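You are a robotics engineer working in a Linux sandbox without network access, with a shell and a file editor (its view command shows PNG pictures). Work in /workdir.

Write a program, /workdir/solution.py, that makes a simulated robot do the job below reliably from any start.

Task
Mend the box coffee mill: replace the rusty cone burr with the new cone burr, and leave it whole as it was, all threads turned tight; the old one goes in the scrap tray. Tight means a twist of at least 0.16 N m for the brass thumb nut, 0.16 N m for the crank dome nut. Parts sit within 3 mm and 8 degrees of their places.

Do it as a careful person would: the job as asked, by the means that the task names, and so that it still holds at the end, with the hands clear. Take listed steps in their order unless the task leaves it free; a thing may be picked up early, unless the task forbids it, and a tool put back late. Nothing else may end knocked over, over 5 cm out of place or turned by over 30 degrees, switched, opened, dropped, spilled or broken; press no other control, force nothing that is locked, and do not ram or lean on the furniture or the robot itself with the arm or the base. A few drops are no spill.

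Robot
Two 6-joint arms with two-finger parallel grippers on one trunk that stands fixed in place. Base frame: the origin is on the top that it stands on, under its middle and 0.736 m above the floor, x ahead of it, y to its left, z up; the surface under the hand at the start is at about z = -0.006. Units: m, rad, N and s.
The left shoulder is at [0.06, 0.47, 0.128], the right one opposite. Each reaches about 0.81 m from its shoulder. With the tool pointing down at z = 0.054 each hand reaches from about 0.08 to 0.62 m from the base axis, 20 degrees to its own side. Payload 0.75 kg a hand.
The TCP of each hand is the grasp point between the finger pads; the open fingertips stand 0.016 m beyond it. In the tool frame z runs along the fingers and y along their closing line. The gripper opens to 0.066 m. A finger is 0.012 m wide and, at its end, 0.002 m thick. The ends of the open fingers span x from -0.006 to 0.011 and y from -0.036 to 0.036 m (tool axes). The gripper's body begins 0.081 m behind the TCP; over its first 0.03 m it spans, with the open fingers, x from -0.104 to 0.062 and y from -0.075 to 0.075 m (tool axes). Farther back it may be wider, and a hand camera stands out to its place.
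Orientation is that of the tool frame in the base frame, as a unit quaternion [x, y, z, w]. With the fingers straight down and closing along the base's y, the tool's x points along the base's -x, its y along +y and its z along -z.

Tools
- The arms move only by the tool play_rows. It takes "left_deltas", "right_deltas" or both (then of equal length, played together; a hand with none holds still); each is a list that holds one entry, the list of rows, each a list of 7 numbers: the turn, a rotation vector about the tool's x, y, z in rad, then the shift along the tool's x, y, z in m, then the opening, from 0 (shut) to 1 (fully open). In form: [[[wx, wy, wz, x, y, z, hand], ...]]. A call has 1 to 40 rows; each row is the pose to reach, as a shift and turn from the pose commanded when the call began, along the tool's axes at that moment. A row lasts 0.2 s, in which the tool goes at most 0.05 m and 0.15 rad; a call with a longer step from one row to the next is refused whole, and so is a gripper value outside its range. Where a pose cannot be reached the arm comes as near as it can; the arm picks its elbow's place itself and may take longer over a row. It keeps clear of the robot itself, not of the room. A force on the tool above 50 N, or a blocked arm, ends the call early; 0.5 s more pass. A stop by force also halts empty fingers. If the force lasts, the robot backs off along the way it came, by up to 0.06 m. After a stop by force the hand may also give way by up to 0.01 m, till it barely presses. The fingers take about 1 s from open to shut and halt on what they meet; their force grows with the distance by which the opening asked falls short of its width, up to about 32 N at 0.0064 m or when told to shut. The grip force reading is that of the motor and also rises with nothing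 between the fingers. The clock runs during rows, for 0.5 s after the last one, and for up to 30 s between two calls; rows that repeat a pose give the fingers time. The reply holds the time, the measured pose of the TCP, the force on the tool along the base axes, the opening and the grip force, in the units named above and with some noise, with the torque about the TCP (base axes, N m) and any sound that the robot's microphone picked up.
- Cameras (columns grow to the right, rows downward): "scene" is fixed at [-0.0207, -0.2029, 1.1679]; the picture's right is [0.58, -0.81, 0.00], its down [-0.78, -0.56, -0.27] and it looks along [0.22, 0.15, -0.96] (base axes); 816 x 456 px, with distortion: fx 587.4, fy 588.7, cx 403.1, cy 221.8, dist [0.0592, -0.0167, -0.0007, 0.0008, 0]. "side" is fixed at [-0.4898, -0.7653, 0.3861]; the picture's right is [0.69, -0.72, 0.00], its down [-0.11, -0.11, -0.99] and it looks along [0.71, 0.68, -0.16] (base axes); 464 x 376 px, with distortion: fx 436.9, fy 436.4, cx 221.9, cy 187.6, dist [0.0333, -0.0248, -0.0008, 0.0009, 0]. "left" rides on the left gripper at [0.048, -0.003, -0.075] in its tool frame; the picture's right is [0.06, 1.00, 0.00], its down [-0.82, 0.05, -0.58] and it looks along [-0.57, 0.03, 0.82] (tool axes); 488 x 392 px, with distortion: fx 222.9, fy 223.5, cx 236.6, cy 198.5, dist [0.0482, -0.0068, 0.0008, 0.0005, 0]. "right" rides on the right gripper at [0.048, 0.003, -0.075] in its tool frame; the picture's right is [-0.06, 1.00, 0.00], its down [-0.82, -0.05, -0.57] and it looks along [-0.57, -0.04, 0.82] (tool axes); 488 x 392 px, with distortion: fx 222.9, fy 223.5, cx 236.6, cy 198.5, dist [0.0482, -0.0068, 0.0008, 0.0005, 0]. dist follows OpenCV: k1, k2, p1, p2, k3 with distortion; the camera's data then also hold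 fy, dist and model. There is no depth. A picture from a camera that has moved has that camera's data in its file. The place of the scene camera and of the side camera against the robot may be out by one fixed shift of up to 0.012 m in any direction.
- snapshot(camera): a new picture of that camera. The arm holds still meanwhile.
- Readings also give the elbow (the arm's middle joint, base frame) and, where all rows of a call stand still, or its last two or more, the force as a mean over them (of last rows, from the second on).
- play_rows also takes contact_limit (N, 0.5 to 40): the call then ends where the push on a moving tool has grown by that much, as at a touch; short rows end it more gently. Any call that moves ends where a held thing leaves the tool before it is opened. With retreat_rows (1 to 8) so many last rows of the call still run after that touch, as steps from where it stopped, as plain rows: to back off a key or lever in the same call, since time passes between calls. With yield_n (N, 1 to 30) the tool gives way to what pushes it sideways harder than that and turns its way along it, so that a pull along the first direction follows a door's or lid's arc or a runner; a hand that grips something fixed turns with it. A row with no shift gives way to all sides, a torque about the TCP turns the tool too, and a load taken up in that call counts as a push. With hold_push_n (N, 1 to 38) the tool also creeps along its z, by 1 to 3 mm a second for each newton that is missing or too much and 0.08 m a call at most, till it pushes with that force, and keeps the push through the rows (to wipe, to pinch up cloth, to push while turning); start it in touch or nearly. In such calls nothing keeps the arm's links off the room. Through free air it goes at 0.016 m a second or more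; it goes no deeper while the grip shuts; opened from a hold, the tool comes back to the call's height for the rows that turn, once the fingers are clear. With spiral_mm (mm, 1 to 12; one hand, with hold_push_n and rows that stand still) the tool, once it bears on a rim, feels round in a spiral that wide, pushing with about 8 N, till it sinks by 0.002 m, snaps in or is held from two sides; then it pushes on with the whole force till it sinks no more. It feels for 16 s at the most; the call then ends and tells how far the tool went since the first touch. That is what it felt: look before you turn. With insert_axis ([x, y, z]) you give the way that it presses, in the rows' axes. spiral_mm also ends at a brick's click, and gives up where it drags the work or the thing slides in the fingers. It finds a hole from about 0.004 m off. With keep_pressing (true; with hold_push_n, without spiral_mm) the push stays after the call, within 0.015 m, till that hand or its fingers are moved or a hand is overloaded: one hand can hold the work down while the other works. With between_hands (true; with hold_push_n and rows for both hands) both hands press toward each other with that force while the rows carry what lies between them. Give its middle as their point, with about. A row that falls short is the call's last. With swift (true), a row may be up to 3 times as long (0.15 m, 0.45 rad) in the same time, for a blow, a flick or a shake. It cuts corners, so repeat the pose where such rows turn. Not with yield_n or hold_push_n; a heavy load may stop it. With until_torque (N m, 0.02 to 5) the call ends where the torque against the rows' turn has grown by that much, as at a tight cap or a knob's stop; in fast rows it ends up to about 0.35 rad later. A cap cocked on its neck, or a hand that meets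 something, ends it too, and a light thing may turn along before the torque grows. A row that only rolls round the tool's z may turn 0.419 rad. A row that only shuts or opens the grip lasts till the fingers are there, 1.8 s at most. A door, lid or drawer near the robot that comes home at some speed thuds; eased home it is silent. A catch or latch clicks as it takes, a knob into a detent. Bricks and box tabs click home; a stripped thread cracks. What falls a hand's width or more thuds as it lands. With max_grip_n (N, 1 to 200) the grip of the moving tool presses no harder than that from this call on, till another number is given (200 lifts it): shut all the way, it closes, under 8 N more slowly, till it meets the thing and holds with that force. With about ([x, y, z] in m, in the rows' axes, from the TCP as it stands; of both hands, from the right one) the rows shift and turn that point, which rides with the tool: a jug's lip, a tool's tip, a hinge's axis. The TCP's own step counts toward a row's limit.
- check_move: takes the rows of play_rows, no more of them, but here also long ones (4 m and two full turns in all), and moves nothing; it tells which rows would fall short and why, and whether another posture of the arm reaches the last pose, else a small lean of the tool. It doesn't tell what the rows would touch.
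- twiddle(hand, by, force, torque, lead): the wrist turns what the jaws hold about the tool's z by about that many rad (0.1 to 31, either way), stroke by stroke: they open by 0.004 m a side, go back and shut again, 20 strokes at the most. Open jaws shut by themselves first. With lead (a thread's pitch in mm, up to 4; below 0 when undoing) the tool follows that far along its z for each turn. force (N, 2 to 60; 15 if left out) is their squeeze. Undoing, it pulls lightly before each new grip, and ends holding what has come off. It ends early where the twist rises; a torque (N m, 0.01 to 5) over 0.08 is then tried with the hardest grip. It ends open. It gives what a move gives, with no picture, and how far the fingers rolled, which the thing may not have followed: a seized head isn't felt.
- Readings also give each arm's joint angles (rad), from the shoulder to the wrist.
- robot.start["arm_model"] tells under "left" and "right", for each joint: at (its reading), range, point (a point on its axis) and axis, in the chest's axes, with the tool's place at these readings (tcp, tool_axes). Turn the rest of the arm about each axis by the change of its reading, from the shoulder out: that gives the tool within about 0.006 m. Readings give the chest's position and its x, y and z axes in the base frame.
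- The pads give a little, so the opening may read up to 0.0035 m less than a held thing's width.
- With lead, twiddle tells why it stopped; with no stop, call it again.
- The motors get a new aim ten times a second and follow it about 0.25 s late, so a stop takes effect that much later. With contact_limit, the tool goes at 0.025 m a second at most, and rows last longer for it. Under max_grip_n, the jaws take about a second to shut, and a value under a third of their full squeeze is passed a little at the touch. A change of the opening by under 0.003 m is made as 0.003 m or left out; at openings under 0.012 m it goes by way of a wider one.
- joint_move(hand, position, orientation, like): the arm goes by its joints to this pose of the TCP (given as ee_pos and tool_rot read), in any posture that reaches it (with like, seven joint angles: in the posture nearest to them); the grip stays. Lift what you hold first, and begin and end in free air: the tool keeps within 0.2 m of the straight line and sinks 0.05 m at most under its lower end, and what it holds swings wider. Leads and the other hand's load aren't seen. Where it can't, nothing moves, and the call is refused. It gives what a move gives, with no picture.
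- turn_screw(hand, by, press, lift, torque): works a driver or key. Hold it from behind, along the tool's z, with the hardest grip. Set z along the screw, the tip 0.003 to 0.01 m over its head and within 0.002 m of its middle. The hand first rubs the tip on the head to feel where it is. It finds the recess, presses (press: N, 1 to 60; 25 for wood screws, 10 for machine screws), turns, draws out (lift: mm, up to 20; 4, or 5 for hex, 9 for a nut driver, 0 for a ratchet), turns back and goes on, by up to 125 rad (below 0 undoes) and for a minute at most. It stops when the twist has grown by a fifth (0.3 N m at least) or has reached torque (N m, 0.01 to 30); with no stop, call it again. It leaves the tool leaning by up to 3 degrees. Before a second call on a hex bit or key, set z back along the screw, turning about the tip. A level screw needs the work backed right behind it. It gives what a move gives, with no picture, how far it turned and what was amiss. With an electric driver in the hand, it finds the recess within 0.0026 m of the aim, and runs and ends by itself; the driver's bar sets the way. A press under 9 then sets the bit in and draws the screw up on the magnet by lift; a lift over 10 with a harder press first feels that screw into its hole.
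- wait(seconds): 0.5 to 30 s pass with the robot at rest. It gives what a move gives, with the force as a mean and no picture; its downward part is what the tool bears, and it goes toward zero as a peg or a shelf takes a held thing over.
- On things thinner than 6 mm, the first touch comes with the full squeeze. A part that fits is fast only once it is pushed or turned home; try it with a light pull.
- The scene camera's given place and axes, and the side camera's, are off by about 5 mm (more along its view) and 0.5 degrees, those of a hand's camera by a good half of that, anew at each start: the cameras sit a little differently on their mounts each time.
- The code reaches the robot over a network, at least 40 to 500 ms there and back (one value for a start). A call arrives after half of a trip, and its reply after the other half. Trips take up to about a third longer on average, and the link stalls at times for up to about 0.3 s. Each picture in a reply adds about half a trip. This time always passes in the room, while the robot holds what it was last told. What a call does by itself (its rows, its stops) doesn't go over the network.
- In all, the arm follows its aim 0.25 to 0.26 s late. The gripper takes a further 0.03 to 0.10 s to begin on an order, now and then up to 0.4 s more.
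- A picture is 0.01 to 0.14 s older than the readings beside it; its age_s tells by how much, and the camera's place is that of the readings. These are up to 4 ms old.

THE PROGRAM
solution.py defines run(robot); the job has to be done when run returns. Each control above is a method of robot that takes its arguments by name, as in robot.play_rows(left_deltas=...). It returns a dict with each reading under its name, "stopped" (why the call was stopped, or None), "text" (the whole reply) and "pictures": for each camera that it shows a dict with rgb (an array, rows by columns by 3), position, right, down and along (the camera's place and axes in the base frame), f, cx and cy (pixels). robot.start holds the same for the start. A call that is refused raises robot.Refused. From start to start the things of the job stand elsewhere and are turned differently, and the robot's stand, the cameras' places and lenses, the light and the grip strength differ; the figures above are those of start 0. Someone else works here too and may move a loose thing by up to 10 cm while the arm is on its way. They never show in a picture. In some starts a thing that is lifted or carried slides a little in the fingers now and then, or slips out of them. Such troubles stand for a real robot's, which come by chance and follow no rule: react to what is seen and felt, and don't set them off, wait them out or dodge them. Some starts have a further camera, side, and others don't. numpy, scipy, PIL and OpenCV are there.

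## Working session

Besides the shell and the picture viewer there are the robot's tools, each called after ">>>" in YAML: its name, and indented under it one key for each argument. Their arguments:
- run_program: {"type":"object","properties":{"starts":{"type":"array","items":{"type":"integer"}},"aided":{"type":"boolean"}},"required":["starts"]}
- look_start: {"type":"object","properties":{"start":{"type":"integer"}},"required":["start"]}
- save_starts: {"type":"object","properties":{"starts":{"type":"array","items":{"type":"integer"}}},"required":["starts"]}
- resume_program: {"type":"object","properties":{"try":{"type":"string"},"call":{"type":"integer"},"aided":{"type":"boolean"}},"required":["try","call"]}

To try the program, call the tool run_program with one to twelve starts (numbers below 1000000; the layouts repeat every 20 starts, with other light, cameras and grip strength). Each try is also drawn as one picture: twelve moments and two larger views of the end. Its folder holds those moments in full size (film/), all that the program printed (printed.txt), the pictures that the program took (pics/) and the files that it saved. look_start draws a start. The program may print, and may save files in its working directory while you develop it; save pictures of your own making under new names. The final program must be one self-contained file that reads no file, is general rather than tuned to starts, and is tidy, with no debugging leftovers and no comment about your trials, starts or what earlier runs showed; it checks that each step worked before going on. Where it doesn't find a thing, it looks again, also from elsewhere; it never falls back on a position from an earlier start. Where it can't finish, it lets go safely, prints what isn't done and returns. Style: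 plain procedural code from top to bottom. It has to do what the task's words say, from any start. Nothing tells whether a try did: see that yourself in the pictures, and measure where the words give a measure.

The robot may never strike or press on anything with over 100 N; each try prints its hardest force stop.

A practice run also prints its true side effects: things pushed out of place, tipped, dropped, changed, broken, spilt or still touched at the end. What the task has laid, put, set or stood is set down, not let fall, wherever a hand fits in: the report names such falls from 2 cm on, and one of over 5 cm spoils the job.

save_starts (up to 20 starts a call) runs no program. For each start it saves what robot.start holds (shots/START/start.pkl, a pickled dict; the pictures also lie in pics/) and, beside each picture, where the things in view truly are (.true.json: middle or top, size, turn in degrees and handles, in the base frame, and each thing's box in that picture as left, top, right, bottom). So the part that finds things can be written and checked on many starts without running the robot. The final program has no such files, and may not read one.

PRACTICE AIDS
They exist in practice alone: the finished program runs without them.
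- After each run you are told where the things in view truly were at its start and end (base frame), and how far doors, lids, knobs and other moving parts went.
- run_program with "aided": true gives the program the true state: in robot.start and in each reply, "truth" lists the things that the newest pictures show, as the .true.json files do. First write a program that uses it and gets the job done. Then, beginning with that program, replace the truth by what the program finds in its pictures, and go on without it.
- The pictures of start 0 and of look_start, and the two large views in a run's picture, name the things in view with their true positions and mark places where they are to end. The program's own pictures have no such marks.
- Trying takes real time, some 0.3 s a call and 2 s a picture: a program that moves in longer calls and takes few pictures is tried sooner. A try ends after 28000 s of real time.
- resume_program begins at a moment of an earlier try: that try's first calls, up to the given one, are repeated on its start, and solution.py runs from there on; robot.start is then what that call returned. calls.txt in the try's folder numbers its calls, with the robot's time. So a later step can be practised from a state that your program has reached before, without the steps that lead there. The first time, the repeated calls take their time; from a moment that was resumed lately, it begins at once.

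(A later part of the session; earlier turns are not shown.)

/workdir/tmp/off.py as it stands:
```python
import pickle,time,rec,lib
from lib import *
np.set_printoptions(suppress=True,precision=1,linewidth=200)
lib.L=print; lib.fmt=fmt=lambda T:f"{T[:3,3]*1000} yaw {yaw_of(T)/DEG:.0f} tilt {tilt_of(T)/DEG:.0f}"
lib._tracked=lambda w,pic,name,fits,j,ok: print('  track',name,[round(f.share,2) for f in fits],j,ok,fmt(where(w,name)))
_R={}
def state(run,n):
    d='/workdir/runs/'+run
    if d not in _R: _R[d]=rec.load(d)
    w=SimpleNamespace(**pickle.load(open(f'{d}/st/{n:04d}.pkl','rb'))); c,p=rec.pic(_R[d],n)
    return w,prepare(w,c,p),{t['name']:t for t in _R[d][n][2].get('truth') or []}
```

```bash
cd /workdir; cat src/70_plan.py src/90_run.py
```

```text
# ---------------------------------------------------------------- choosing hands, grips and places

PUT_BACK_UNTURNED = ("ring burr", "hopper", "crank")
KNOB = np.array([90, 0, 27]) * MM  # of the crank
STROKE = 1.6  # rad that the wrist rolls in one stroke on a nut
MAST = np.array([(0.013 - 0.32 * z, 0, z, 0.04) for z in np.arange(0, 0.6, 0.02)] + [(0, 0, 0.06, 0.055)])
CLUTTER_HEIGHT = 0.08
OVERHANG = 0.08  # how far a sill or a shelf may stand out over the table

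# In millimetres: the middle of the grip, the opening on the way there, the width
# that the fingers close on, and how far above its seat the part is clear of the mill.
GRIPS = {part: SimpleNamespace(at=np.array(at) * MM, opening=opening * MM, width=width * MM, clear=clear * MM)
         for part, at, opening, width, clear in [
    ("dome nut", (0, 0, 9), 36, 23.5, 10.2),
    ("crank", (0, 0, 6.5), 34, 21.3, 22.2),
    ("near thumb nut", (0, 0, 9.5), 34, 23.5, 11.7),
    ("far thumb nut", (0, 0, 9.5), 34, 23.5, 11.7),
    ("hopper", (-34.6, 0, 56.4), 20, 4, 96),
    ("ring burr", (0, 0, 13), 66, 50, 92.2),
    ("rusty burr", (0, 0, 25), 40, 21.3, 92.2),
    ("new burr", (0, 0, 25), 40, 21.3, 92.2)]}


def has_fallen_over(w, part):
    return tilt_of(where(w, part)) > 45 * DEG


def ways_to_grip(w, part):
    """Tool poses in the part's frame. What has fallen over is taken aslant, to be turned up on the way."""
    at, tilt, beyond = GRIPS[part].at, tilt_of(where(w, part)) / DEG, 0
    sides = {"hopper": [(-90, 13), (90, -13)], "crank": [(0, 0), (180, 0)]}.get(part, [(0, 0)])
    leans = [0] if part in (*NUTS, "crank") else [0, 10, -10, 20]
    if has_fallen_over(w, part):
        leans, beyond = [tilt - lean for lean in (0, 20, 30, 40)] + [lean - tilt for lean in (0, 20, 30, 40, 50)], 4 * MM
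        if part == "crank":
            at, sides = KNOB, [(-90, 0), (90, 0)]
        elif part in NUTS:
            at = at - (0, 0, 1.5 * MM)
    from_pads = pose((-1.5 * MM, 0, 4 * MM - TIP))
    return [upright(at * w.scale, heading * DEG)
            @ pointing_down((beyond * np.sign(ahead), 0, 0), 0, ahead * DEG, aside * DEG) @ from_pads
            for heading, aside in sides for ahead in leans]


def stance(w, part, grasp):
    """The pose, as upright as the grasp allows, in which to put a part down on the table."""
    tilt, height = next(rest for rest in ways_to_rest(part) if lean_of(grasp) - rest[0] < 56 * DEG)
    lean = min(lean_of(grasp) - tilt, 40 * DEG)
    return pose((0, 0, where(w, "table")[2, 3] + height * w.scale), twist(tipped(grasp, np.pi - lean) @ inv(grasp))[:3])


def turns_round(count):
    return [upright((0, 0, 0), 2 * np.pi * i / count) for i in range(count)]


def symmetries(part):
    return turns_round({"hopper": 2, "crank": 1}.get(part, 24))


def map_table(w, pic):
    """Notes how far each cell is from anything at all, from unknown things, and from tall unknown things."""
    bare, _ = bare_table(w, pic)
    unknown = ~bare & (distance_to(stuff_toward(w, pic, ~bare, 0) != ROOM) > 0.022)
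    outline = cv2.convexHull(cv2.findNonZero(bare.astype(np.uint8)))
    beyond = cv2.fillConvexPoly(np.zeros(bare.shape, np.uint8), outline, 1) == 0
    beyond[-1] = True
    w.by_wall = distance_to(beyond & (GRID[..., 0] > 0.25)) < OVERHANG
    tall = bulky(~unknown) | w.by_wall
    w.room = np.minimum(distance_to(~bare), distance_to(beyond) - OVERHANG)
    w.to_unknown, w.to_tall = distance_to(unknown), distance_to(tall) - distance_to(~tall)


def clearance(w, balls, part):
    """How far balls stay from the camera's mast and from all things but one part."""
    centres, cells = balls[..., :3], cell_of(balls)
    gap = (np.linalg.norm(centres[..., None, :] - MAST[:, :3], axis=-1) - MAST[:, 3]).min(-1)
    gap = np.minimum(gap, w.to_tall[cells] + 0.1 * centres[..., 2])
    gap = np.minimum(gap, np.hypot(w.to_unknown[cells], np.maximum(centres[..., 2] - CLUTTER_HEIGHT, 0)))
    for name in located(w):
        if name != part:
            for solid, _, back in placed(w.shapes[name], where(w, name), w.scale):
                points = apply(back, centres)
                if "profile" in solid:
                    points[..., 0], points[..., 1] = np.hypot(points[..., 0], points[..., 1]), 0
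                outside = points - np.clip(points, solid["low"], solid["high"])
                gap = np.minimum(gap, np.linalg.norm(outside, axis=-1) * MM * w.scale)
    return gap - balls[..., 3]


def crowding(w, balls, part):
    return np.exp(1.5 - np.maximum(clearance(w, balls, part), -0.05) / 0.015).sum(-1)


def awkwardness(w, hand, part, at, grasp):
    """The cost of holding a part at a pose, with the lift and the twists that go with that."""
    tools, arm = [at @ grasp], w.arms[hand]
    if lean_of(tools[0]) > 52 * DEG:
        return np.inf
    if at[2, 3] > 0.05:
        tools.append(raised(at, GRIPS[part].clear * w.scale) @ grasp)
        if part in (*NUTS, "new burr"):
            tools += [at @ upright((0, 0, 0), side * STROKE / 2) @ grasp for side in (-1, 1)]
    elif lean_of(tools[0]) > ASLANT:
        tools.append(drawn_back(tools[0], 0.08))
        tools.append(raised(tipped(tools[1], np.pi - ASLANT), 0.16))
    costs, q = [], None
    for T in tools:
        q, lean = posture(arm, T, q)
        strain = 0.5 * lean / DEG + 6 * max(0.9 - q[2], 0) + 3 * lean_of(T)
        strain += 0.1 * q[5] ** 2 + 100 * max(abs(q[5]) - 2.7, 0) + 3 * max(lean_of(T) / DEG - 41, 0)
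        balls = hand_balls(T, GRIPS[part].opening)
        if lean_of(T) > ASLANT or tilt_of(at) > 45 * DEG:
            balls = np.vstack([balls, np.c_[forward(arm, q)[2][3:5], [0.045] * 2]])
            strain += 150 * (clearance(w, balls[6:], part).min() < -3 * MM) + 100 * (q[2] < 0.8)
        costs.append(strain + crowding(w, balls, part))
    return np.mean(costs)


def grasps_needed(at, grasp):
    """A grasp and, for a part that is not upright at that pose, those that can turn it further."""
    T = at @ grasp
    leans = (-40 * DEG, 40 * DEG) if tilt_of(at) > 45 * DEG else ()
    return [grasp] + [inv(at) @ pointing_down(T[:3, 3], heading_of(T), lean) for lean in leans]


def free_spots(w, hand, part, grasp):
    """A few of the roomiest poses on the table for a part that the hand holds."""
    arm, spots = w.arms[hand], GRID[::8, ::8][w.room[::8, ::8] > 0.02]
    out = spots - arm.points[0, :2]
    near = (np.abs(np.linalg.norm(out, axis=1) - 0.36) < 0.14) & (spots[:, 0] > 0.08 - 0.4 * np.abs(spots[:, 1]))
    spots, out = np.c_[spots[near], np.zeros((near.sum(), 2))], out[near]
    detour = 3 * np.linalg.norm(spots[:, :2] - where(w, "mill")[:2, 3], axis=1)
    detour += ((np.linalg.norm(out, axis=1) - 0.36) / 0.07) ** 2
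    length, radius = {"hopper": ((-0.05, 0.05), 0.055), "crank": ((0, 0.09), 0.015),
                      "ring burr": ((0, 0), 0.028)}.get(part, ((0, 0), 0.015))
    best = []
    for turn in turns_round(12) if len(spots) else []:
        at = turn @ stance(w, part, grasp)
        footprint = spots[:, None] + np.c_[apply(at, np.outer(np.linspace(*length, 4), (1, 0, 0))), [radius] * 4]
        room = np.minimum(w.room[cell_of(footprint)] - radius, clearance(w, footprint, part)).min(1)
        balls = np.vstack([hand_balls(at @ needed, GRIPS[part].opening) for needed in grasps_needed(at, grasp)])
        cost = np.exp(3 - room / 0.015) + crowding(w, spots[:, None] + balls, part)
        cost += detour + 0.3 * wrap(np.arctan2(out[:, 1], out[:, 0]) - heading_of(at @ grasp)) ** 2
        best.append((cost.min() + tilt_of(at) / DEG, pose(spots[cost.argmin(), :3]) @ at))
    return sorted(best, key=lambda pair: pair[0])[:3]


def best_goal(w, hand, part, grasp, place):
    """The cheapest pose, with its cost, in which to put a part on the "mill", the "tray" or the "table"."""
    if place == "table":
        goals = free_spots(w, hand, part, grasp)
    else:
        middle = seat_of(w, part) if place == "mill" else raised(where(w, "tray"), 3.5 * MM)
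        goals = [(0, middle @ turn) for turn in turns_round(1 if part in PUT_BACK_UNTURNED else 24)]
    costs = [(extra + sum(awkwardness(w, hand, part, at, needed) for needed in grasps_needed(at, grasp)), at)
             for extra, at in goals]
    return min(costs, key=lambda pair: pair[0], default=(np.inf, None))


def choose_grip(w, part, place):
    """The hand and the grasp that suit both where a part is and where it is to go.
    What has been tried before counts as worse."""
    options = []
    for hand in HANDS:
        for number, way in enumerate(ways_to_grip(w, part)):
            choice = part, place, hand, number
            picks = sorted([(awkwardness(w, hand, part, where(w, part), turn @ way), turn @ way)
                            for turn in symmetries(part)], key=lambda pair: pair[0])
            for here, grasp in picks if place == "mill" and part in PUT_BACK_UNTURNED else picks[:1]:
                cost = (here + best_goal(w, hand, part, grasp, place)[0]) * 1.2 ** w.tried.count(choice)
                options.append((cost + 2 * sum(old[:3] == choice[:3] for old in w.tried), hand, grasp, choice))
    cost, hand, grasp, choice = min(options, key=lambda option: option[0])
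    L("plan", part, place, hand, f"cost {cost:.1f} other {min(o[0] for o in options if o[1] != hand):.1f} heading {heading_of(where(w, part) @ grasp)/DEG:.0f} lean {180-tilt_of(grasp)/DEG:.0f}", posture(w.arms[hand], where(w, part) @ grasp))  #DEV
    if not np.isfinite(cost):
        raise Trouble(f"neither hand can take the {part} to the {place}")
    w.tried.append(choice)
    return hand, grasp


# ---------------------------------------------------------------- when a step has gone wrong

def clear_hands(w):
    """Stands on the table what is still held, and takes both hands away from the work."""
    for hand, arm in w.arms.items():
        if arm.holds:
            if on_pin(w, arm.holds):
                lift_off(w, hand, arm.holds)
            set_down(w, hand, arm.holds, "table")
        if arm.opening == 0:
            grip(w, hand, min(arm.width + 0.014, FULL_OPENING))
        here = where(w, hand)
        if np.hypot(*here[:2, 3]) < 0.12 and here[2, 3] > 0.2:
            move(w, hand, pose(0.25 * (REST[hand] - here)[:3, 3]) @ here)
    overview(w)


def find_again(w, name):
    """Makes sure where a thing is: a part may still be on its pin, and the mill or the tray has seldom moved far."""
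    distance = LOOK_FROM.get(name, 0.14)
    if name in located(w) and name not in SEATS:
        stand(w, name, where(w, name), doubt(0, 3, 8, 0 if name == "mill" else 2))
        if see(w, look_at(w, where(w, name)[:3, 3], distance), name, 0.35):
            return
    elif name in located(w) and on_pin(w, name, 0.1):
        last, turn = where(w, name), turn_of(w, name)
        heights = min(offset(w, name)[2], GRIPS[name].clear), LEDGES.get(name, 6 * MM), 0
        for _ in range(3):
            pic = look_at(w, raised(seat_of(w, name), heights[0] / 2)[:3, 3], distance)
            if see(w, pic, "mill") and see_on_pin(w, pic, name, turn, heights, 0.3):
                return
        attach(w, name, "table", last, np.zeros(6))
    find(w, name)


def recover(w, part):
    clear_hands(w)
    if part:
        for name in ["mill"] + ["tray"] * (part == "rusty burr") + [part] * (part not in w.seated):
            find_again(w, name)


def attempt(w, step, part=None):
    """Tries a step several times, with a new look at things in between; tells whether it worked.
    A nut that has got lost on its way off the mill may lie in the hopper, and is looked for again later."""
    for turn in range(6):
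        try:
            if turn or part and part not in located(w):
                recover(w, part)
            if part:
                step(w, part)
            else:
                step(w)
            return True
        except (Trouble, w.robot.Refused) as trouble:
            print("Trouble:", trouble)
            L("TROUBLE", trouble, _tb.format_exc().split("in attempt")[-1].count("File") and [x.split()[-1] for x in _tb.format_exc().splitlines() if "File" in x and not x.endswith((" g", " call"))])  #DEV
            if isinstance(trouble, Lost) and step is put_aside and part in NUTS and "mill" in located(w):
                return True
    return False


def give_up(w):
    """Lowers what is still held until it bears on something, lets go and draws back."""
    for hand, arm in w.arms.items():
        try:
            if arm.holds:
                arm.holds = None
                for _ in range(4):
                    in_place(w, hand, [(0, 0)] * 30, **pushing(w, hand))
            grip(w, hand, min(arm.width + 0.014, FULL_OPENING))
            travel(w, hand, REST[hand])
        except (Trouble, w.robot.Refused) as trouble:
            print("Trouble:", trouble)


# ---------------------------------------------------------------- the job

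def pick_up(w, part, place):
    """Takes a part from the table or off the mill; gives the hand that holds it."""
    on_mill = w.parent[part] == "mill"
    if place != "table" and not on_mill:
        put_aside(w, part)
    overview(w)
    hand, grasp = choose_grip(w, part, place)
    reach_for(w, hand, part, grasp)
    if on_mill and part in NUTS:
        undo_nut(w, hand, part, grasp)
    take_hold(w, hand, part)
    if on_mill:
        lift_off(w, hand, part)
    return hand


def put_aside(w, part):
    """Stands a part on the table; one that has fallen over is turned up a quarter turn at a time."""
    for _ in range(5):
        fallen = has_fallen_over(w, part)
        if where(w, part)[2, 3] < 0.05 and not fallen:
            return
        set_down(w, pick_up(w, part, "table"), part, "table")
        if fallen:
            find(w, part)
    raise Trouble(f"the {part} does not stand up")


def in_tray(w, part):
    floor = w.shapes["tray"][0]["high"] * w.scale * MM
    return (np.abs(apply(inv(where(w, "tray")), where(w, part)[:3, 3])) < floor + (-0.01, -0.01, 0.02)).all()


def scrap(w, part):
    if not in_tray(w, part):
        set_down(w, pick_up(w, part, "tray"), part, "tray")
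    if not in_tray(w, part):
        raise Trouble(f"the {part} is not in the tray")


def is_home(w, part):
    miss = offset(w, part)
    return np.hypot(*miss[:2]) < 2.5 * MM and miss[2] < 3 * MM


def fit_part(w, part):
    if not is_home(w, part):
        hand = pick_up(w, part, "mill")
        put_on = feel_for_pin if part == "crank" else slide_on
        put_on(w, hand, part, bring_over(w, hand, part))
        let_go(w, hand, part, "mill")
    if not is_home(w, part):
        raise Trouble(f"the {part} does not sit in its place")


def screw_on(w, part):
    hand = pick_up(w, part, "mill")
    feel_for_pin(w, hand, part, bring_over(w, hand, part))
    do_up_nut(w, hand, part)


STEPS = [("find the mill, the tray and the new burr", survey, None),
         *[(f"take off the {part}", put_aside, part)
           for part in ("dome nut", "crank", "near thumb nut", "far thumb nut", "hopper", "ring burr")],
         ("put the rusty burr in the scrap tray", scrap, "rusty burr"),
         *[(f"fit the {part}", screw_on if part in NUTS else fit_part, part)
           for part in ("new burr", "ring burr", "hopper", "near thumb nut", "far thumb nut", "crank", "dome nut")],
         ("take the hands away", clear_hands, None)]


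def run(robot):
    w = make_world(robot)
    for number, (_, step, part) in enumerate(STEPS):
        if not attempt(w, step, part):
            give_up(w)
            print("Not done:", "; ".join(words for words, _, _ in STEPS[number:]))
            return
    print("The mill is mended.")
```

```bash
cd /workdir; cat src/80_work.py
```

```text
# ---------------------------------------------------------------- keeping an eye on things

LOOK_FROM = {"mill": 0.27, "tray": 0.17, "hopper": 0.19}  # heights of the hand that show large things whole
LEDGES = {"new burr": 0.0698, "rusty burr": 0.0698, "hopper": 0.0417, "crank": 0.01}  # where parts may catch on the way down


def see(w, pic, name, least=0.22):
    """Measures a thing, allowing for the ways in which it may have moved."""
    if w.parent[name] == "table":
        creep, jump = doubt(0, 0.7, 1, 0), doubt(0, 8, 8, 0)
    elif w.parent[name] in HANDS:
        creep, jump = doubt(0.2, 0.3, 0.15, 0.15), doubt(6, 4, 3, 3)
        if "burr" in name and on_pin(w, name):
            jump = doubt(0.5, 0, 1.5, 3)
    else:
        creep, jump = doubt(0, 0, 0, 0.7), doubt(0, 0, 0, 4) if name in NUTS else doubt(6, 5, 2, 4)
    return track(w, pic, name, creep, jump, least)


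def look(w, hand, *names):
    """Measures things in a new picture from a hand; they must all be where they are thought to be."""
    pic = snapshot(w, hand)
    for name in names:
        if not see(w, pic, name):
            raise Trouble(f"the {name} is not where it was expected")
    return pic


def watched(w, part):
    """What has to be measured to know where a part is."""
    return ["mill"] * (w.parent[part] == "mill") + [part] * (part not in w.seated)


def look_at(w, point, distance, lean=0.0):
    """Takes a picture of a point from a hand and a side that suit it, and rather not from where one was taken lately."""
    def cost(view):
        hand, T = view
        apart = [np.linalg.norm((T - old)[:3, 3] + 0.05 * (T - old)[:3, 0]) for old in w.views]
        detour = 30 * np.linalg.norm(T[:2, 3] - point[:2]) + 60 * (lean - lean_of(T))
        return awkwardness(w, hand, "ring burr", np.eye(4), T) + detour + 8 * np.exp(-np.array(apart) / 0.06).sum()

    views = [(hand, pointing_down(point, heading * DEG, ahead) @ pose((back, 0, -distance)))
             for hand in HANDS for heading in range(0, 360, 20) for ahead, back in ((lean, 0.02), (0, 0.4 * distance))]
    hand, T = min(views, key=cost)
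    w.views = w.views[-5:] + [T]
    w.arms[hand].opening = 1.0
    travel(w, hand, T)
    return snapshot(w, hand)


def overview(w):
    for hand in HANDS:
        if np.linalg.norm(where(w, hand)[:3, 3] - REST[hand][:3, 3]) > 0.04:
            travel(w, hand, REST[hand])
    pic = snapshot(w, "scene")
    map_table(w, pic)
    return pic


def search_pictures(w):
    """The view from above first, then the hands' views of the mill and of the table all round."""
    yield overview(w)
    for _ in range(3 * ("mill" in located(w))):
        yield look_at(w, where(w, "mill")[:3, 3], LOOK_FROM["mill"])
    for x, y in [(0.22, -0.28), (0.1, -0.18), (0.36, -0.1), (0.36, 0.1), (0.1, 0.18), (0.28, 0.3)]:
        yield look_at(w, np.array([x, y, 0]), 0.31)


def measure_tray(w, pic):
    """Tries trays of several lengths and widths on a picture, and keeps the one that fits best at the table's height."""
    def merit(size):
        w.shapes["tray"] = tray_shape(*np.array(size) / w.scale)
        seen = match(w, pic, "tray")
        return seen.share - 20 * abs(seen.update[2][5])

    merit(max([(x, y)[::way] for x in range(49, 59, 2) for y in range(38, 48, 2) for way in (1, -1)], key=merit))


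def way_it_lies(w, name, spot):
    """Tells from low views how a round part lies, which hardly shows from above; gives the last view too.
    The dome nut's faces mirror the table, so there only the stronger edges tell."""
    merits = 1
    for count in range(5):
        pic = look_at(w, spot, 0.06, 30 * DEG)
        judged = dict(pic, faint=60) if name == "dome nut" else pic
        shares, poses = map(np.array, zip(*[sighting(w, judged, name, T) for T in poses_at(name, spot)]))
        merits *= shares + 0.01
        if name != "dome nut":
            merits /= [blotchiness(w, pic, name, T, spot) for T in poses]
        best = poses[merits.argmax()]
        rivals = merits[poses[:, :3, 2] @ best[:3, 2] < 0.5]
        L("lies", fmt(best), f"{merits.max() / rivals.max():.2f} view {heading_of(w.views[-1])/DEG:.0f} {lean_of(w.views[-1])/DEG:.0f}", T_(name))  #DEV
        if count and merits.max() > 1.6 * rivals.max():
            break
    return best, pic


def rests_at(w, pic, name, T):
    """Tells whether a picture shows a thing resting at about T, and if so notes that."""
    stand(w, name, T, doubt(0, 3, 10, 0 if name == "mill" else 2))
    if name == "tray":
        measure_tray(w, pic)
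    if not track(w, pic, name, np.zeros(6), np.zeros(6), 0.4 if name in ("mill", "new burr", *NUTS) else 0.3):
        del w.parent[name]
    return name in w.parent


def confirm(w, name, T, region, last):
    """Looks from close by at a thing that was sighted at T; tells whether it is there.
    One that looks the same both ways round is taken to have turned least since it was last seen."""
    patch = np.array(PATCHES[name][2]) * MM
    spot = apply(T, patch)[:2]
    pic = look_at(w, np.r_[T[:2, 3], level_under(w, name, spot)], LOOK_FROM.get(name, 0.14))
    places = likely_places(w, pic, name, region & (np.linalg.norm(GRID - spot, axis=2) < 0.13)) + [(0.6, spot)]
    for _, T in sightings(w, pic, name, places)[:2]:
        if last is not None and name in ("mill", "hopper") and np.cos(yaw_of(T) - yaw_of(last)) < 0:
            T = T @ upright((0, 0, 0), np.pi)
        if rests_at(w, pic, name, T):
            if name in ROUND and (last is not None or has_fallen_over(w, name)):
                T, pic = way_it_lies(w, name, apply(where(w, name), patch))
                return rests_at(w, pic, name, T)
            return True
    return False


def find(w, name):
    """Looks for a thing where it was last, and then all over the table."""
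    if name in located(w):
        w.last_seen[name] = where(w, name)
        del w.parent[name]
    region = (np.linalg.norm(GRID, axis=2) > 0.06) & (GRID[..., 0] > -0.4 * np.abs(GRID[..., 1]))
    for other in located(w):
        if name in SEATS and other != "tray":
            region &= np.linalg.norm(GRID - where(w, other)[:2, 3], axis=2) > 0.025
    last = w.last_seen.get(name)
    if last is not None and name in SEATS and confirm(w, name, last, region, last):
        return
    for pic in search_pictures(w):
        for merit, T in sightings(w, pic, name, likely_places(w, pic, name, region & ~w.by_wall)):
            L("sighting", name, f"{merit:.2f}", fmt(T))  #DEV
            if merit > 0.1 and confirm(w, name, T, region, last):
                if pic["camera"] == "scene camera":
                    see(w, pic, name, 0.3)
                return
    raise Lost(f"the {name} is nowhere to be seen")


def survey(w):
    """Calibrates the cameras and the arms, and finds the mill, the tray and the new burr."""
    overview(w)
    for hand in HANDS:
        calibrate_camera(w, hand)
    find(w, "mill")
    for hand, side in zip(HANDS, (-1, 1)):
        for heading in side * np.array([0.5, 1.25, 2.0]):
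            travel(w, hand, pointing_down(where(w, "mill")[:3, 3], heading) @ pose((0.04, 0, -0.26)))
            see(w, snapshot(w, hand), "mill")
    for name in ("tray", "new burr"):
        find(w, name)
    overview(w)


# ---------------------------------------------------------------- taking and leaving parts

def offset(w, part):
    """Where a part is, from its seat."""
    return where(w, part)[:3, 3] - seat_of(w, part)[:3, 3]


def turn_of(w, part):
    return yaw_of(inv(seat_of(w, part)) @ where(w, part))


def on_pin(w, part, margin=0.0):
    miss = offset(w, part)
    return np.hypot(*miss[:2]) < 0.012 and miss[2] < GRIPS[part].clear * w.scale + margin


def see_on_pin(w, pic, part, turn, heights, least=0.22):
    """Finds at which of several heights over its seat a part rests; tells whether it shows there."""
    def share(height):
        at = raised(seat_of(w, part), height) @ upright((0, 0, 0), turn)
        attach(w, part, "mill", at, doubt(1.5, 3, 1, 1.5))
        return match(w, pic, part).share

    share(max(heights, key=share))
    return see(w, pic, part, least)


def close_in(w, hand, T):
    """Brings the fingertips to about a millimetre from where they are with the tool at T."""
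    for leeway in np.linspace(1, 2, 7) * MM:
        miss = apply(T, (0, 0, TIP)) - apply(where(w, hand), (0, 0, TIP))
        if miss[2] > 2 * leeway or miss[2] < -0.02:
            move(w, hand, drawn_back(T, 0.015))
            move(w, hand, T, 0.006)
        elif max(np.hypot(*miss[:2]), -miss[2] / 1.5) > leeway or abs(yaw_of(inv(T) @ where(w, hand))) > 3 * DEG:
            nudge(w, hand, T, (0, 0, TIP), level=leeway * (2 if miss[2] > 0 else 1.5))
        else:
            return
    if np.linalg.norm(miss) > 5 * MM:
        raise Trouble(f"the {hand} hand does not get to its place")


def reach_for(w, hand, part, grasp):
    """Puts the open fingers round a part, looking at it on the way."""
    w.arms[hand].opening = GRIPS[part].opening / FULL_OPENING
    travel(w, hand, drawn_back(where(w, part) @ grasp, 0.08))
    look(w, hand, *watched(w, part))
    move(w, hand, drawn_back(where(w, part) @ grasp, 0.035))
    look(w, hand, *watched(w, part))
    close_in(w, hand, where(w, part) @ grasp)
    look(w, hand, *watched(w, part))
    close_in(w, hand, where(w, part) @ grasp)


def take_hold(w, hand, part):
    if abs(grip(w, hand, 0) - GRIPS[part].width * w.scale) > 3 * MM:
        raise Trouble(f"the fingers did not close on the {part}")
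    attach(w, part, hand, where(w, part), doubt(1, 2, 1.5, 1))
    w.arms[hand].holds = part
    look(w, hand, part)


def let_go(w, hand, part, place):
    """Opens the fingers, draws back, and makes sure that the part stands."""
    at = where(w, part)
    grip(w, hand, GRIPS[part].opening)
    w.arms[hand].holds = None
    attach(w, part, "table", tipped(at, nearest_rest(part, at)[0]), doubt(0, 2, 2, 2))
    move(w, hand, drawn_back(where(w, hand), 0.04), 0.012)
    if place != "mill":
        look(w, hand, part)
    elif not see_on_pin(w, look(w, hand, "mill"), part, turn_of(w, part), [0, offset(w, part)[2]]):
        raise Trouble(f"the {part} has not stayed on the mill")


def holding(w, part, T):
    """The tool's pose that puts the held part at T."""
    return T @ inv(w.local[part])


def over_seat(w, part, height, turn):
    return holding(w, part, raised(seat_of(w, part), height) @ upright((0, 0, 0), turn))


def easy_turn(w, hand, part):
    """The turn of a held part that takes off the twist that the hand feels."""
    return turn_of(w, part) + (0.6 if "burr" in part else 0.3) * w.arms[hand].twist


def pushing(w, hand, force=3):
    return dict(hold_push_n=force, insert_axis=(-where(w, hand)[2, :3]).tolist())


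def lift_off(w, hand, part):
    """Draws a part up off its pin in stages, and puts it back if the mill comes along."""
    start, top = offset(w, part)[2], GRIPS[part].clear * w.scale + 0.008
    for _ in range(12):
        height, turn = offset(w, part)[2], easy_turn(w, hand, part)
        if height > top - 0.004:
            return
        move(w, hand, over_seat(w, part, min(height + 0.008 + 0.6 * (height - start), top + 0.004), turn), 0.006)
        pic, guess = snapshot(w, hand), imagined(w)
        track(guess, pic, "mill", doubt(2, 1, 3, 5), doubt(5, 3, 6, 10))
        if (seat_of(guess, part) - seat_of(w, part))[2, 3] > 4 * MM:
            move(w, hand, over_seat(w, part, start, turn), 0.004)
            let_go(w, hand, part, "mill")
            raise Trouble(f"the {part} sticks on the mill")
        see(w, pic, "mill")
    raise Trouble(f"the {part} does not come clear of the mill")


def set_down(w, hand, part, place):
    """Stands the held part on the table or in the tray."""
    _, goal = best_goal(w, hand, part, inv(w.local[part]), place)
    if goal is None:
        raise Trouble(f"there is no room for the {part}")
    travel(w, hand, holding(w, part, raised(goal, 0.09)))
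    sure = see(w, snapshot(w, hand), part)
    if place == "tray":
        look(w, hand, "tray")
        goal = upright(where(w, "tray")[:3, 3] + (0, 0, 3.5 * MM), yaw_of(goal))
    move(w, hand, holding(w, part, raised(goal, 0.025)))
    if sure:
        move(w, hand, holding(w, part, raised(goal, 3 * MM)), 0.006)
    ease(w, hand)
    in_place(w, hand, [(0, 0)] * (5 if sure else 25), **pushing(w, hand))
    let_go(w, hand, part, place)


def line_up(w, hand, part, height, turn, within=0.7 * MM):
    """Brings a held part down to a height over its seat, and into line with it."""
    move(w, hand, over_seat(w, part, height, turn), 0.006)
    for _ in range(6):
        look(w, hand, "mill", part)
        miss = offset(w, part)
        askew = abs(wrap(turn_of(w, part) - turn)) * 0.075 * (part == "hopper")
        if np.hypot(*miss[:2]) + askew / 2 < within:
            return
        nudge(w, hand, over_seat(w, part, min(height, miss[2]), turn), w.local[part][:3, 3], level=2.5 * MM)


def bear_down(w, hand, part, turn):
    """Bears lightly on a part while steering and twisting it; gives its height over its seat."""
    nudge(w, hand, over_seat(w, part, offset(w, part)[2], turn), w.local[part][:3, 3], bearing=True)
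    L("BEAR", f"{w.arms[hand].twist:.2f}")  #DEV
    look(w, hand, "mill", part)
    return offset(w, part)[2]


def get_past_ledge(w, hand, part, turn):
    """Starts the hopper on its studs, or twists the cone until it drops onto the spindle's square."""
    ledge, square = LEDGES[part] * w.scale, part == "new burr"
    middles = [33, 11, -11, -33, -22, 0, 22, 44, 28, 6, -16, -38] if square else [0] * 4
    twists = [12, 12, 4, -4, -12, -7] if square else [0, 0, 0, 0.5, -0.5, 0]
    for middle in turn + np.array(middles) * DEG:
        line_up(w, hand, part, ledge + 0.015, middle, 1.5 * MM if square else 3 * MM)
        line_up(w, hand, part, ledge + 3.5 * MM, middle)
        caught = False
        for aim in middle + np.array(twists) * DEG:
            if bear_down(w, hand, part, easy_turn(w, hand, part) if caught else aim) < ledge - (2 if square else 4) * MM:
                return
            caught = square and abs(w.arms[hand].twist) > 0.13
        move(w, hand, raised(where(w, hand), 0.012))
    raise Trouble(f"the {part} does not go on")


def feel_for_pin(w, hand, part, turn):
    """Lets the hand feel round until a nut is on its thread, or the crank on its square."""
    top = GRIPS[part].clear * w.scale
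    hover, depth = (top + 8 * MM, 5 * MM) if part == "crank" else (top + 4 * MM, top - 2 * MM)
    height = hover
    for spiral in (3, 3, 4, 4, 5):
        line_up(w, hand, part, height, turn)
        ease(w, hand)
        in_place(w, hand, [(0, 0)] * 2, spiral_mm=spiral, **pushing(w, hand, 4))
        look(w, hand, "mill", part)
        miss = offset(w, part)
        if miss[2] > top - 2 * MM or np.hypot(*miss[:2]) > 4 * MM:
            move(w, hand, raised(where(w, hand), top + 0.02 - miss[2]))
            height = hover
        elif miss[2] > depth:
            height = miss[2] + 4 * MM
        else:
            return
    raise Trouble(f"the {part} does not go on")


def bring_over(w, hand, part):
    """Carries the held part to above its pin; gives the turn that it is to have there."""
    turn = yaw_of(inv(seat_of(w, part)) @ best_goal(w, hand, part, inv(w.local[part]), "mill")[1])
    travel(w, hand, over_seat(w, part, GRIPS[part].clear * w.scale + 0.025, turn))
    look(w, hand, "mill", part)
    return turn


def slide_on(w, hand, part, turn):
    """Threads a burr or the hopper over the spindle and takes it down to its seat."""
    def aim():
        return easy_turn(w, hand, part) if part == "new burr" else turn

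    line_up(w, hand, part, GRIPS[part].clear * w.scale + 4 * MM, turn, (1.2 if part == "new burr" else 3) * MM)
    if part in LEDGES:
        get_past_ledge(w, hand, part, turn)
    line_up(w, hand, part, (0.018 if part == "hopper" else 0.034) * w.scale, aim(), 2 * MM)
    line_up(w, hand, part, 4 * MM, aim(), MM)
    for _ in range(5):
        if bear_down(w, hand, part, aim()) < 1.8 * MM:
            break
    if offset(w, part)[2] > 0.015:
        raise Trouble(f"the {part} does not slide down")


# ---------------------------------------------------------------- nuts

SNUG, FIRM, TIGHT = 0.08, 0.15, 0.22  # N m as read, which includes the friction of the wrist
DROOP = pose((0, 0, MM), (0, 5 * DEG, 0))  # how the crank hangs while its nut is loose


def round_nut(w, part, grasp, sense):
    """The tool's pose at the start of a stroke; sense is 1 to do a nut up and -1 to undo it."""
    return upright(seat_of(w, part)[:3, 3], yaw_of(where(w, part))) @ grasp @ pose(turn=(0, 0, -sense * STROKE / 2))


def spin_nut(w, hand, part, grasp, sense, **options):
    """Gives a nut three quick strokes; tells whether a stop on torque cut them short."""
    close_in(w, hand, round_nut(w, part, grasp, sense))
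    angles = np.linspace(0, sense * STROKE, 5)
    stroke = [(angle, 0) for angle in angles] + [(angle, GRIPS[part].opening) for angle in angles[::-1]]
    stiff = in_place(w, hand, stroke * 3, **options)
    if stiff:
        grip(w, hand, GRIPS[part].opening)
    look(w, hand, "mill", part)
    return stiff


def is_tight(twists):
    """Single readings are noisy, so it takes several that are well over the mark."""
    return np.maximum(np.array(twists) - TIGHT, 0).sum() > 0.28


def wring_nut(w, hand, part, grasp, sense, earlier=()):
    """Turns a nut in small steps, pressing down so that the mill stays put, until it is
    tight or the fingers begin to slide off; gives the twists that it has taken so far."""
    close_in(w, hand, round_nut(w, part, grasp, sense))
    grip(w, hand, 0)
    press(w, hand)
    start, twists = where(w, hand), list(earlier)
    for _ in range(8):
        in_place(w, hand, [(sense * (0.07 if part == "dome nut" else 0.13), 0)] * 4)
        twists.append(w.arms[hand].twist)
        if is_tight(twists) or np.hypot(*(where(w, hand) - start)[:2, 3]) > 4 * MM:
            break
    L("twists", 0, np.array([0] + twists[len(earlier):]) * 100)  #DEV
    ease(w, hand)
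    grip(w, hand, GRIPS[part].opening)
    look(w, hand, "mill", part)
    return twists


def undo_nut(w, hand, part, grasp):
    """Turns a nut until it no longer rises."""
    attach(w, part, "mill", where(w, part), doubt(0, 0, 0, 1))
    if all(np.mean(wring_nut(w, hand, part, grasp, -1)[-3:]) < -FIRM for _ in range(4)):
        raise Trouble(f"the {part} does not come loose")
    if "crank" in w.seated:
        attach(w, "crank", "mill", seat_of(w, "crank") @ DROOP, doubt(3, 5, 1, 1))
    heights = [0, 0]
    for _ in range(18):
        spin_nut(w, hand, part, grasp, -1)
        heights.append(offset(w, part)[2])
        if heights[-1] > 3 * MM and heights[-1] - heights[-3] < 0.5 * MM:
            move(w, hand, raised(where(w, part) @ grasp, 0.015))
            close_in(w, hand, where(w, part) @ grasp)
            return
    raise Trouble(f"the {part} does not come undone")


def do_up_nut(w, hand, part):
    """Runs the nut that the hand has set on its thread down, and tightens it."""
    grasp = ways_to_grip(w, part)[0]
    on_thread = raised(upright(seat_of(w, part)[:3, 3], heading_of(where(w, hand))), offset(w, part)[2])
    grip(w, hand, GRIPS[part].opening)
    w.arms[hand].holds = None
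    attach(w, part, "mill", on_thread, doubt(0, 0, 0, 2))
    look(w, hand, "mill", part)
    twists = [0]
    for _ in range(30):
        stiff = max(twists[-3:]) > FIRM or spin_nut(w, hand, part, grasp, 1, until_torque=SNUG)
        twists = wring_nut(w, hand, part, grasp, 1, twists) if stiff and offset(w, part)[2] < 2.5 * MM else [0]
        if is_tight(twists):
            return
    raise Trouble(f"the {part} does not do up")
```

```bash
cd /workdir; cat tmp/d4.py; cat tmp/sub.py; cat tmp/sum.sh; cat tmp/drift.py; cat dev/hooks.py
```

```text
from off import *
import re,os
S=[]
for run,labs in [('045_start77',{647:0,684:None,720:0}),('045_start75',{0:0}),('043_start41',{0:None,35:180,63:None,73:0}),('041_start41',{0:180,58:None,96:180,130:None}),('042_start40',{0:0,49:-1,79:None,142:180,170:None,198:0,204:None})]:
    lines=open(f'../runs/{run}/log.txt').read().splitlines()
    for l in lines:
        if '] lies' in l:
            n=int(l.split()[0][1:]); lab=labs[max(k for k in labs if k<=n)]
            if lab is None: continue
            w,pic,t=state(run,n); part='far thumb nut' if run=='045_start77' else 'near thumb nut'
            p=apply(where(w,part),(0,0,.01)); tt=[x['tilt'] for x in _R['/workdir/runs/'+run][n][2].get('truth') or [] if 'thumb' in x['name'] and np.hypot(*(x['centre']-p)[:2])<.02] if False else ''
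            S.append((run,n,part,lab,w,pic,p))
S+=[(run,n,part,lab,w,dict(pic,faint=4),np.r_[p,0.003]) for run,n,part,d,lab,w,pic,p in pickle.load(open('tumbled.pkl','rb')) if 'thumb' in part and lab!=90 and run[:3]=='037']
pickle.dump(S,open('nuts.pkl','wb'))
for run,n,part,lab,w,pic,p in S:
    out=[]
    for M in (THUMB_NUT,[dict(s,stuff=MIRROR) for s in THUMB_NUT]):
        w.shapes[part]=M; P=poses_at(part,p); F=[sighting(w,pic,part,T) for T in (P[0],P[-1])]; B=[blotchiness(w,pic,part,T,p) for _,T in F]
        out+=[F[0][0]/F[1][0],B[1]/B[0]]
    print(run[:3],n,lab,*[f"{x:.2f}" for x in out])
def sub(p,a,b,n=1):
    p=p if '/' in p else [f for f in __import__('glob').glob('/workdir/src/*.py') if p in f][0]
    s=open(p).read(); assert s.count(a)==n,(p,a,s.count(a)); open(p,'w').write(s.replace(a,b))
def put(name,text):
    "replace a whole top-level function"
    import re,glob
    for p in glob.glob('/workdir/src/*.py'):
        s=open(p).read(); m=re.search(r'^def %s\(.*?(?=^\S|\Z)'%name,s,re.S|re.M)
        if m:
            open(p,'w').write(s[:m.start()]+(text.strip('\n')+('\n\n\n' if name!='run' else '\n') if text else '')+s[m.end():]); return
    raise KeyError(name)
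#!/bin/bash
# sum.sh 031
for d in /workdir/runs/$1_*; do echo "== $(basename $d) $(tail -1 $d/log.txt | cut -c1-26) $(grep -c 'out of reach' $d/log.txt) oor; plans $(grep '] plan' $d/log.txt | sed 's/.* \([lr]\)[a-z]* cost \([0-9inf]*\).* lean \([0-9]*\) .*/\1\2\/\3/; s/\/0$//' | tr '\n' ' ')"
grep TROUBLE $d/log.txt | sed "s/ [0-9]*s\] TROUBLE//; s/'attempt', //; s/'//g" | cut -c1-170
awk '/>> (get_past_ledge|feel_for_pin)/{printf " | %s:", $6} /BEAR/{printf "b"} /spiral_mm/{printf "s"} />> do_up_nut/{u=1} />> (undo_nut|screw_on|fit_part)/{u=0} /RECHECK/{u=1;printf " | RE"} u&&/until_torque/{printf (/stopped/?"!":".")} u&&/twists/{sub(/.*twists/,""); gsub(/\.[0-9]*/,""); gsub(/ +/," "); sub(/\[ ?0 /,"["); sub(/ \]/,"]"); printf "%s",$0}' $d/log.txt; echo; done
import sys,glob,re,numpy as np
for d in sorted(glob.glob(f'/workdir/runs/{sys.argv[1]}_*')):
    last=None; fn=''; acc={}
    for l in open(d+'/log.txt'):
        m=re.search(r'>> (undo_nut|do_up_nut|lift_off|slide_on|feel_for_pin) \w+ (\w+)',l)
        if m: fn=m[1][:4]+'-'+m[2][:4]
        m=re.search(r'see . mill OK.*\[([^\]]*)\] yaw (\S+)',l)
        if m:
            p=np.array([float(x) for x in m[1].split()][:2]+[float(m[2])])
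            if last is not None and fn: acc[fn]=acc.get(fn,0)+p-last
            last=p
    print(d[-2:],'; '.join(f"{k} {v[0]:.0f},{v[1]:.0f},{v[2]:.0f}d" for k,v in acc.items() if np.hypot(*v[:2])>4 or abs(v[2])>2.5),'TOTAL',np.round(sum(acc.values())))

# ======================= DEV HOOKS
import os as _os, pickle as _pk, time as _tm, traceback as _tb
np.set_printoptions(suppress=True, linewidth=200, precision=1)
_D = SimpleNamespace(f=None, n=0, t=0, truth={}, w=None, pic=None, rec=None)
def L(*a):
    print(f"[{_D.n} {_D.t:.0f}s]", *a, file=_D.f, flush=True)
_NM = {"mill": "box coffee mill", "rusty burr": "rusty cone burr", "new burr": "new cone burr", "ring burr": "ring burr", "hopper": "bean hopper", "near thumb nut": "brass thumb nut", "far thumb nut": "brass thumb nut", "crank": "mill crank", "dome nut": "crank dome nut", "tray": "scrap tray"}
_CE = {"mill": (0, 0, 94.2), "rusty burr": (0, 0, 15.5), "new burr": (0, 0, 15.5), "ring burr": (0, 0, 11), "hopper": (0, 0, 33.2), "near thumb nut": (0, 0, 7), "far thumb nut": (0, 0, 7), "crank": (45.5, 0, 19.5), "dome nut": (0, 0, 9.25), "tray": (0, 0, 13.5)}
def fmt(T):
    return f"{T[:3,3]*1000} yaw {yaw_of(T)/DEG:.1f} lean {T[:2,2]/DEG}" + (" FLIP" if T[2,2] < 0 else "")
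def tru(w, name):
    c = _D.truth.get(_NM.get(name))
    if not c or name not in w.parent: return ""
    p = apply(where(w, name), np.array(_CE[name]) * MM * w.scale)
    t = min(c, key=lambda t: np.linalg.norm(t["centre"] - p))
    return f"| est-true {(p - t['centre'])*1000} tyaw {t['yaw']} ttilt {t['tilt']}"
class _Rob:
    def __init__(s, r):
        s.r = r; s.start = r.start; s.Refused = r.Refused; s.note(r.start)
    def note(s, rep):
        new = {}
        for t in rep.get("truth") or []: new.setdefault(t["name"], []).append(t)
        if new: _D.truth = new
        _D.t = rep.get("time_s", _D.t)
    def __getattr__(s, k):
        def call(**a):
            try: rep = getattr(s.r, k)(**a)
            except s.r.Refused as e:
                L("REFUSED", k, e); raise
            _D.n += 1; s.note(rep)
            _pk.dump((k, a, {x: (y if x != "pictures" else {c: {**p, "rgb": cv2.imencode(".png", p["rgb"], [cv2.IMWRITE_PNG_COMPRESSION, 1])[1]} for c, p in y.items()}) for x, y in rep.items()}), _D.rec); _D.rec.flush()
            if k != "snapshot":
                h = a.get("hand") or ("right" if "right_deltas" in a else "left")
                ex = {x: y for x, y in rep.items() if y and not x.startswith(("left_", "right_", "chest", "stops so far", "time_s", "text", "truth", "pictures")) and "joints allow" not in x}
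                rows = a.get(h + "_deltas", [[]])[0]
                L("  .", k, h[0], len(rows), np.array(rows[-1][:6]) * [57.3, 57.3, 57.3, 1e3, 1e3, 1e3] if rows else "", {x: y for x, y in a.items() if "deltas" not in x and x != "hand"} or "", "p", np.array(rep.get(h + "_ee_pos", [0])) * 1000, "F", rep.get(h + "_ft_force"), "Tz", rep.get(h + "_ft_torque", [0])[-1], "w", rep.get(h + "_gripper_width"), "q6", rep.get(h + "_joint angles", [0])[-1], "!" + str(ex)[:150] if ex else "")
            return rep
        return call
def _flush():
    pic = _D.pic
    if pic is None: return
    im = cv2.resize((255 * (pic["rgb"][..., ::-1] / 255.) ** .7).astype(np.uint8), None, fx=2, fy=2, interpolation=cv2.INTER_CUBIC)
    for P, hit in pic.get("marks", [])[-4:]:
        for p, h in zip(project(pic, P), hit):
            cv2.circle(im, (int(p[0] * 2 + 1), int(p[1] * 2 + 1)), 1, (0, 255, 0) if h > .25 else (255, 0, 255), -1)
    cv2.imwrite(f"ov/{pic['n']:04d}_{pic['camera'][0]}.jpg", im, [cv2.IMWRITE_JPEG_QUALITY, 88]); _D.pic = None
_snapshot = snapshot
def snapshot(w, camera):
    _flush(); _D.w = w; pic = _snapshot(w, camera); pic["n"] = _D.n; _D.pic = pic
    _pk.dump({k: v for k, v in vars(w).items() if k not in ("robot", "room", "to_unknown", "to_tall", "by_wall")}, open(f"st/{_D.n:04d}.pkl", "wb"))
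    return pic
def _tracked(w, pic, name, fits, jumped, ok):
    f = fits[int(jumped)]; st = f.update[2]
    rel = f"rel {twist(inv(seat_of(w, name)) @ upright((0, 0, 0), 0) @ where(w, name))[2]/DEG:.1f}d {offset(w, name) * 1000} tilt {tilt_of(where(w, name))/DEG:.1f}" if name in SEATS and "mill" in w.parent and np.hypot(*offset(w, name)[:2]) < 0.03 else fmt(where(w, name))
    L("see" if w is _D.w else "guess", pic["camera"][0], name, "OK" if ok else "NO", f"JUMP({fits[0].share:.2f})" * int(jumped), f"{f.share:.2f} chi {np.sqrt(st@np.linalg.solve(f.update[1], st)):.1f}", st * [57.3, 57.3, 57.3, 1e3, 1e3, 1e3] if jumped else "", rel, f"s {w.scale:.3f}" if name == "mill" else "", tru(w, name))
def _wrap(name):
    fn = globals().get(name)
    if fn is None: return
    def g(w, *a, **k):
        L(">>", name, *[x for x in a if isinstance(x, (str, float, int))]); r = fn(w, *a, **k)
        if name == "calibrate_camera": L("<<", r)
        return r
    globals()[name] = g
for _n in "calibrate_camera survey find put_aside scrap fit_part screw_on find_again clear_hands take_hold undo_nut do_up_nut wring_nut feel_for_pin lift_off set_down slide_on get_past_ledge let_go recover confirm".split(): _wrap(_n)
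STEPS = [(a, globals()[b.__name__], c) for a, b, c in STEPS]
def load_world(robot, path):
    w = SimpleNamespace(**_pk.load(open(path, "rb"))); w.robot = robot; w.views = getattr(w, "views", []); w.last_seen = getattr(w, "last_seen", {})
    m = _os.path.dirname(path) + "/map.pkl"
    if _os.path.exists(m): w.room, w.to_unknown, w.to_tall, w.by_wall = (*_pk.load(open(m, "rb")), GRID[..., 0] > 0.6)[:4]; _pk.dump((w.room, w.to_unknown, w.to_tall, w.by_wall), open("st/map.pkl", "wb"))
    _D.w = w; take_readings(w, robot.start); return w
_map_table = map_table
def map_table(w, pic):
    _map_table(w, pic); _pk.dump((w.room, w.to_unknown, w.to_tall, w.by_wall), open("st/map.pkl", "wb"))
_run = run
def run(robot):
    _os.makedirs("ov", exist_ok=True); _os.makedirs("st", exist_ok=True); cv2.setNumThreads(1)
    _D.f = open("log.txt", "w"); _D.rec = open("rec.pkl", "wb"); _pk.dump(robot.start, _D.rec); t = _tm.time(); c = _tm.process_time()
    try: _run(_Rob(robot))
    except Exception:
        L(_tb.format_exc()); print("CRASH", _tb.format_exc().splitlines()[-1])
    _flush(); L("real", _tm.time() - t, "cpu", _tm.process_time() - c)
def T_(name):
    return [(t["centre"], t["foot_top_z"], t["yaw"], t["tilt"]) for t in _D.truth.get(_NM[name], [])]
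```

```bash
cd /workdir; ls runs | tail -12; ls runs/045_start72; cat runs/045_start72/*.txt | head -0; tail -40 runs/045_start72/printed.txt | cut -c1-260; python3 tmp/drift.py 045 | cut -c1-250
```

```text
041_start41
042_start40
043_start41
044_start40
045_start66
045_start69
045_start72
045_start73
045_start74
045_start75
045_start77
045_start78
calls.txt
film
film.png
log.txt
ov
pics
printed.txt
rec.pkl
solution.py
st
The mill is mended.
66 undo-far 5,4,1d; do_u-far 10,2,-3d TOTAL [20.  3. -3.]
69 undo-dome 1,4,-0d; undo-far 10,-2,4d; lift-hopp -0,3,8d; slid-new -0,0,3d; do_u-near 6,1,-1d; do_u-far 5,3,1d; do_u-dome 3,5,-1d TOTAL [29. 13. 15.]
72 lift-rust 4,-0,3d; do_u-near 4,-1,-1d; do_u-dome 2,-4,1d TOTAL [17. -4.  2.]
73 undo-far 4,-5,2d; do_u-far 1,-5,-2d TOTAL [ 4. -7. -1.]
74 do_u-far -0,6,1d; do_u-dome 5,-2,-1d TOTAL [10. -1. -1.]
75 do_u-near 4,-5,-1d; do_u-dome 4,0,-6d TOTAL [10. -6. -5.]
77 undo-far 9,-11,4d; do_u-near -17,0,-2d; do_u-far 6,-4,-2d TOTAL [ -4. -17.  -0.]
78 do_u-near -4,6,-2d TOTAL [-4.  2. -3.]
```

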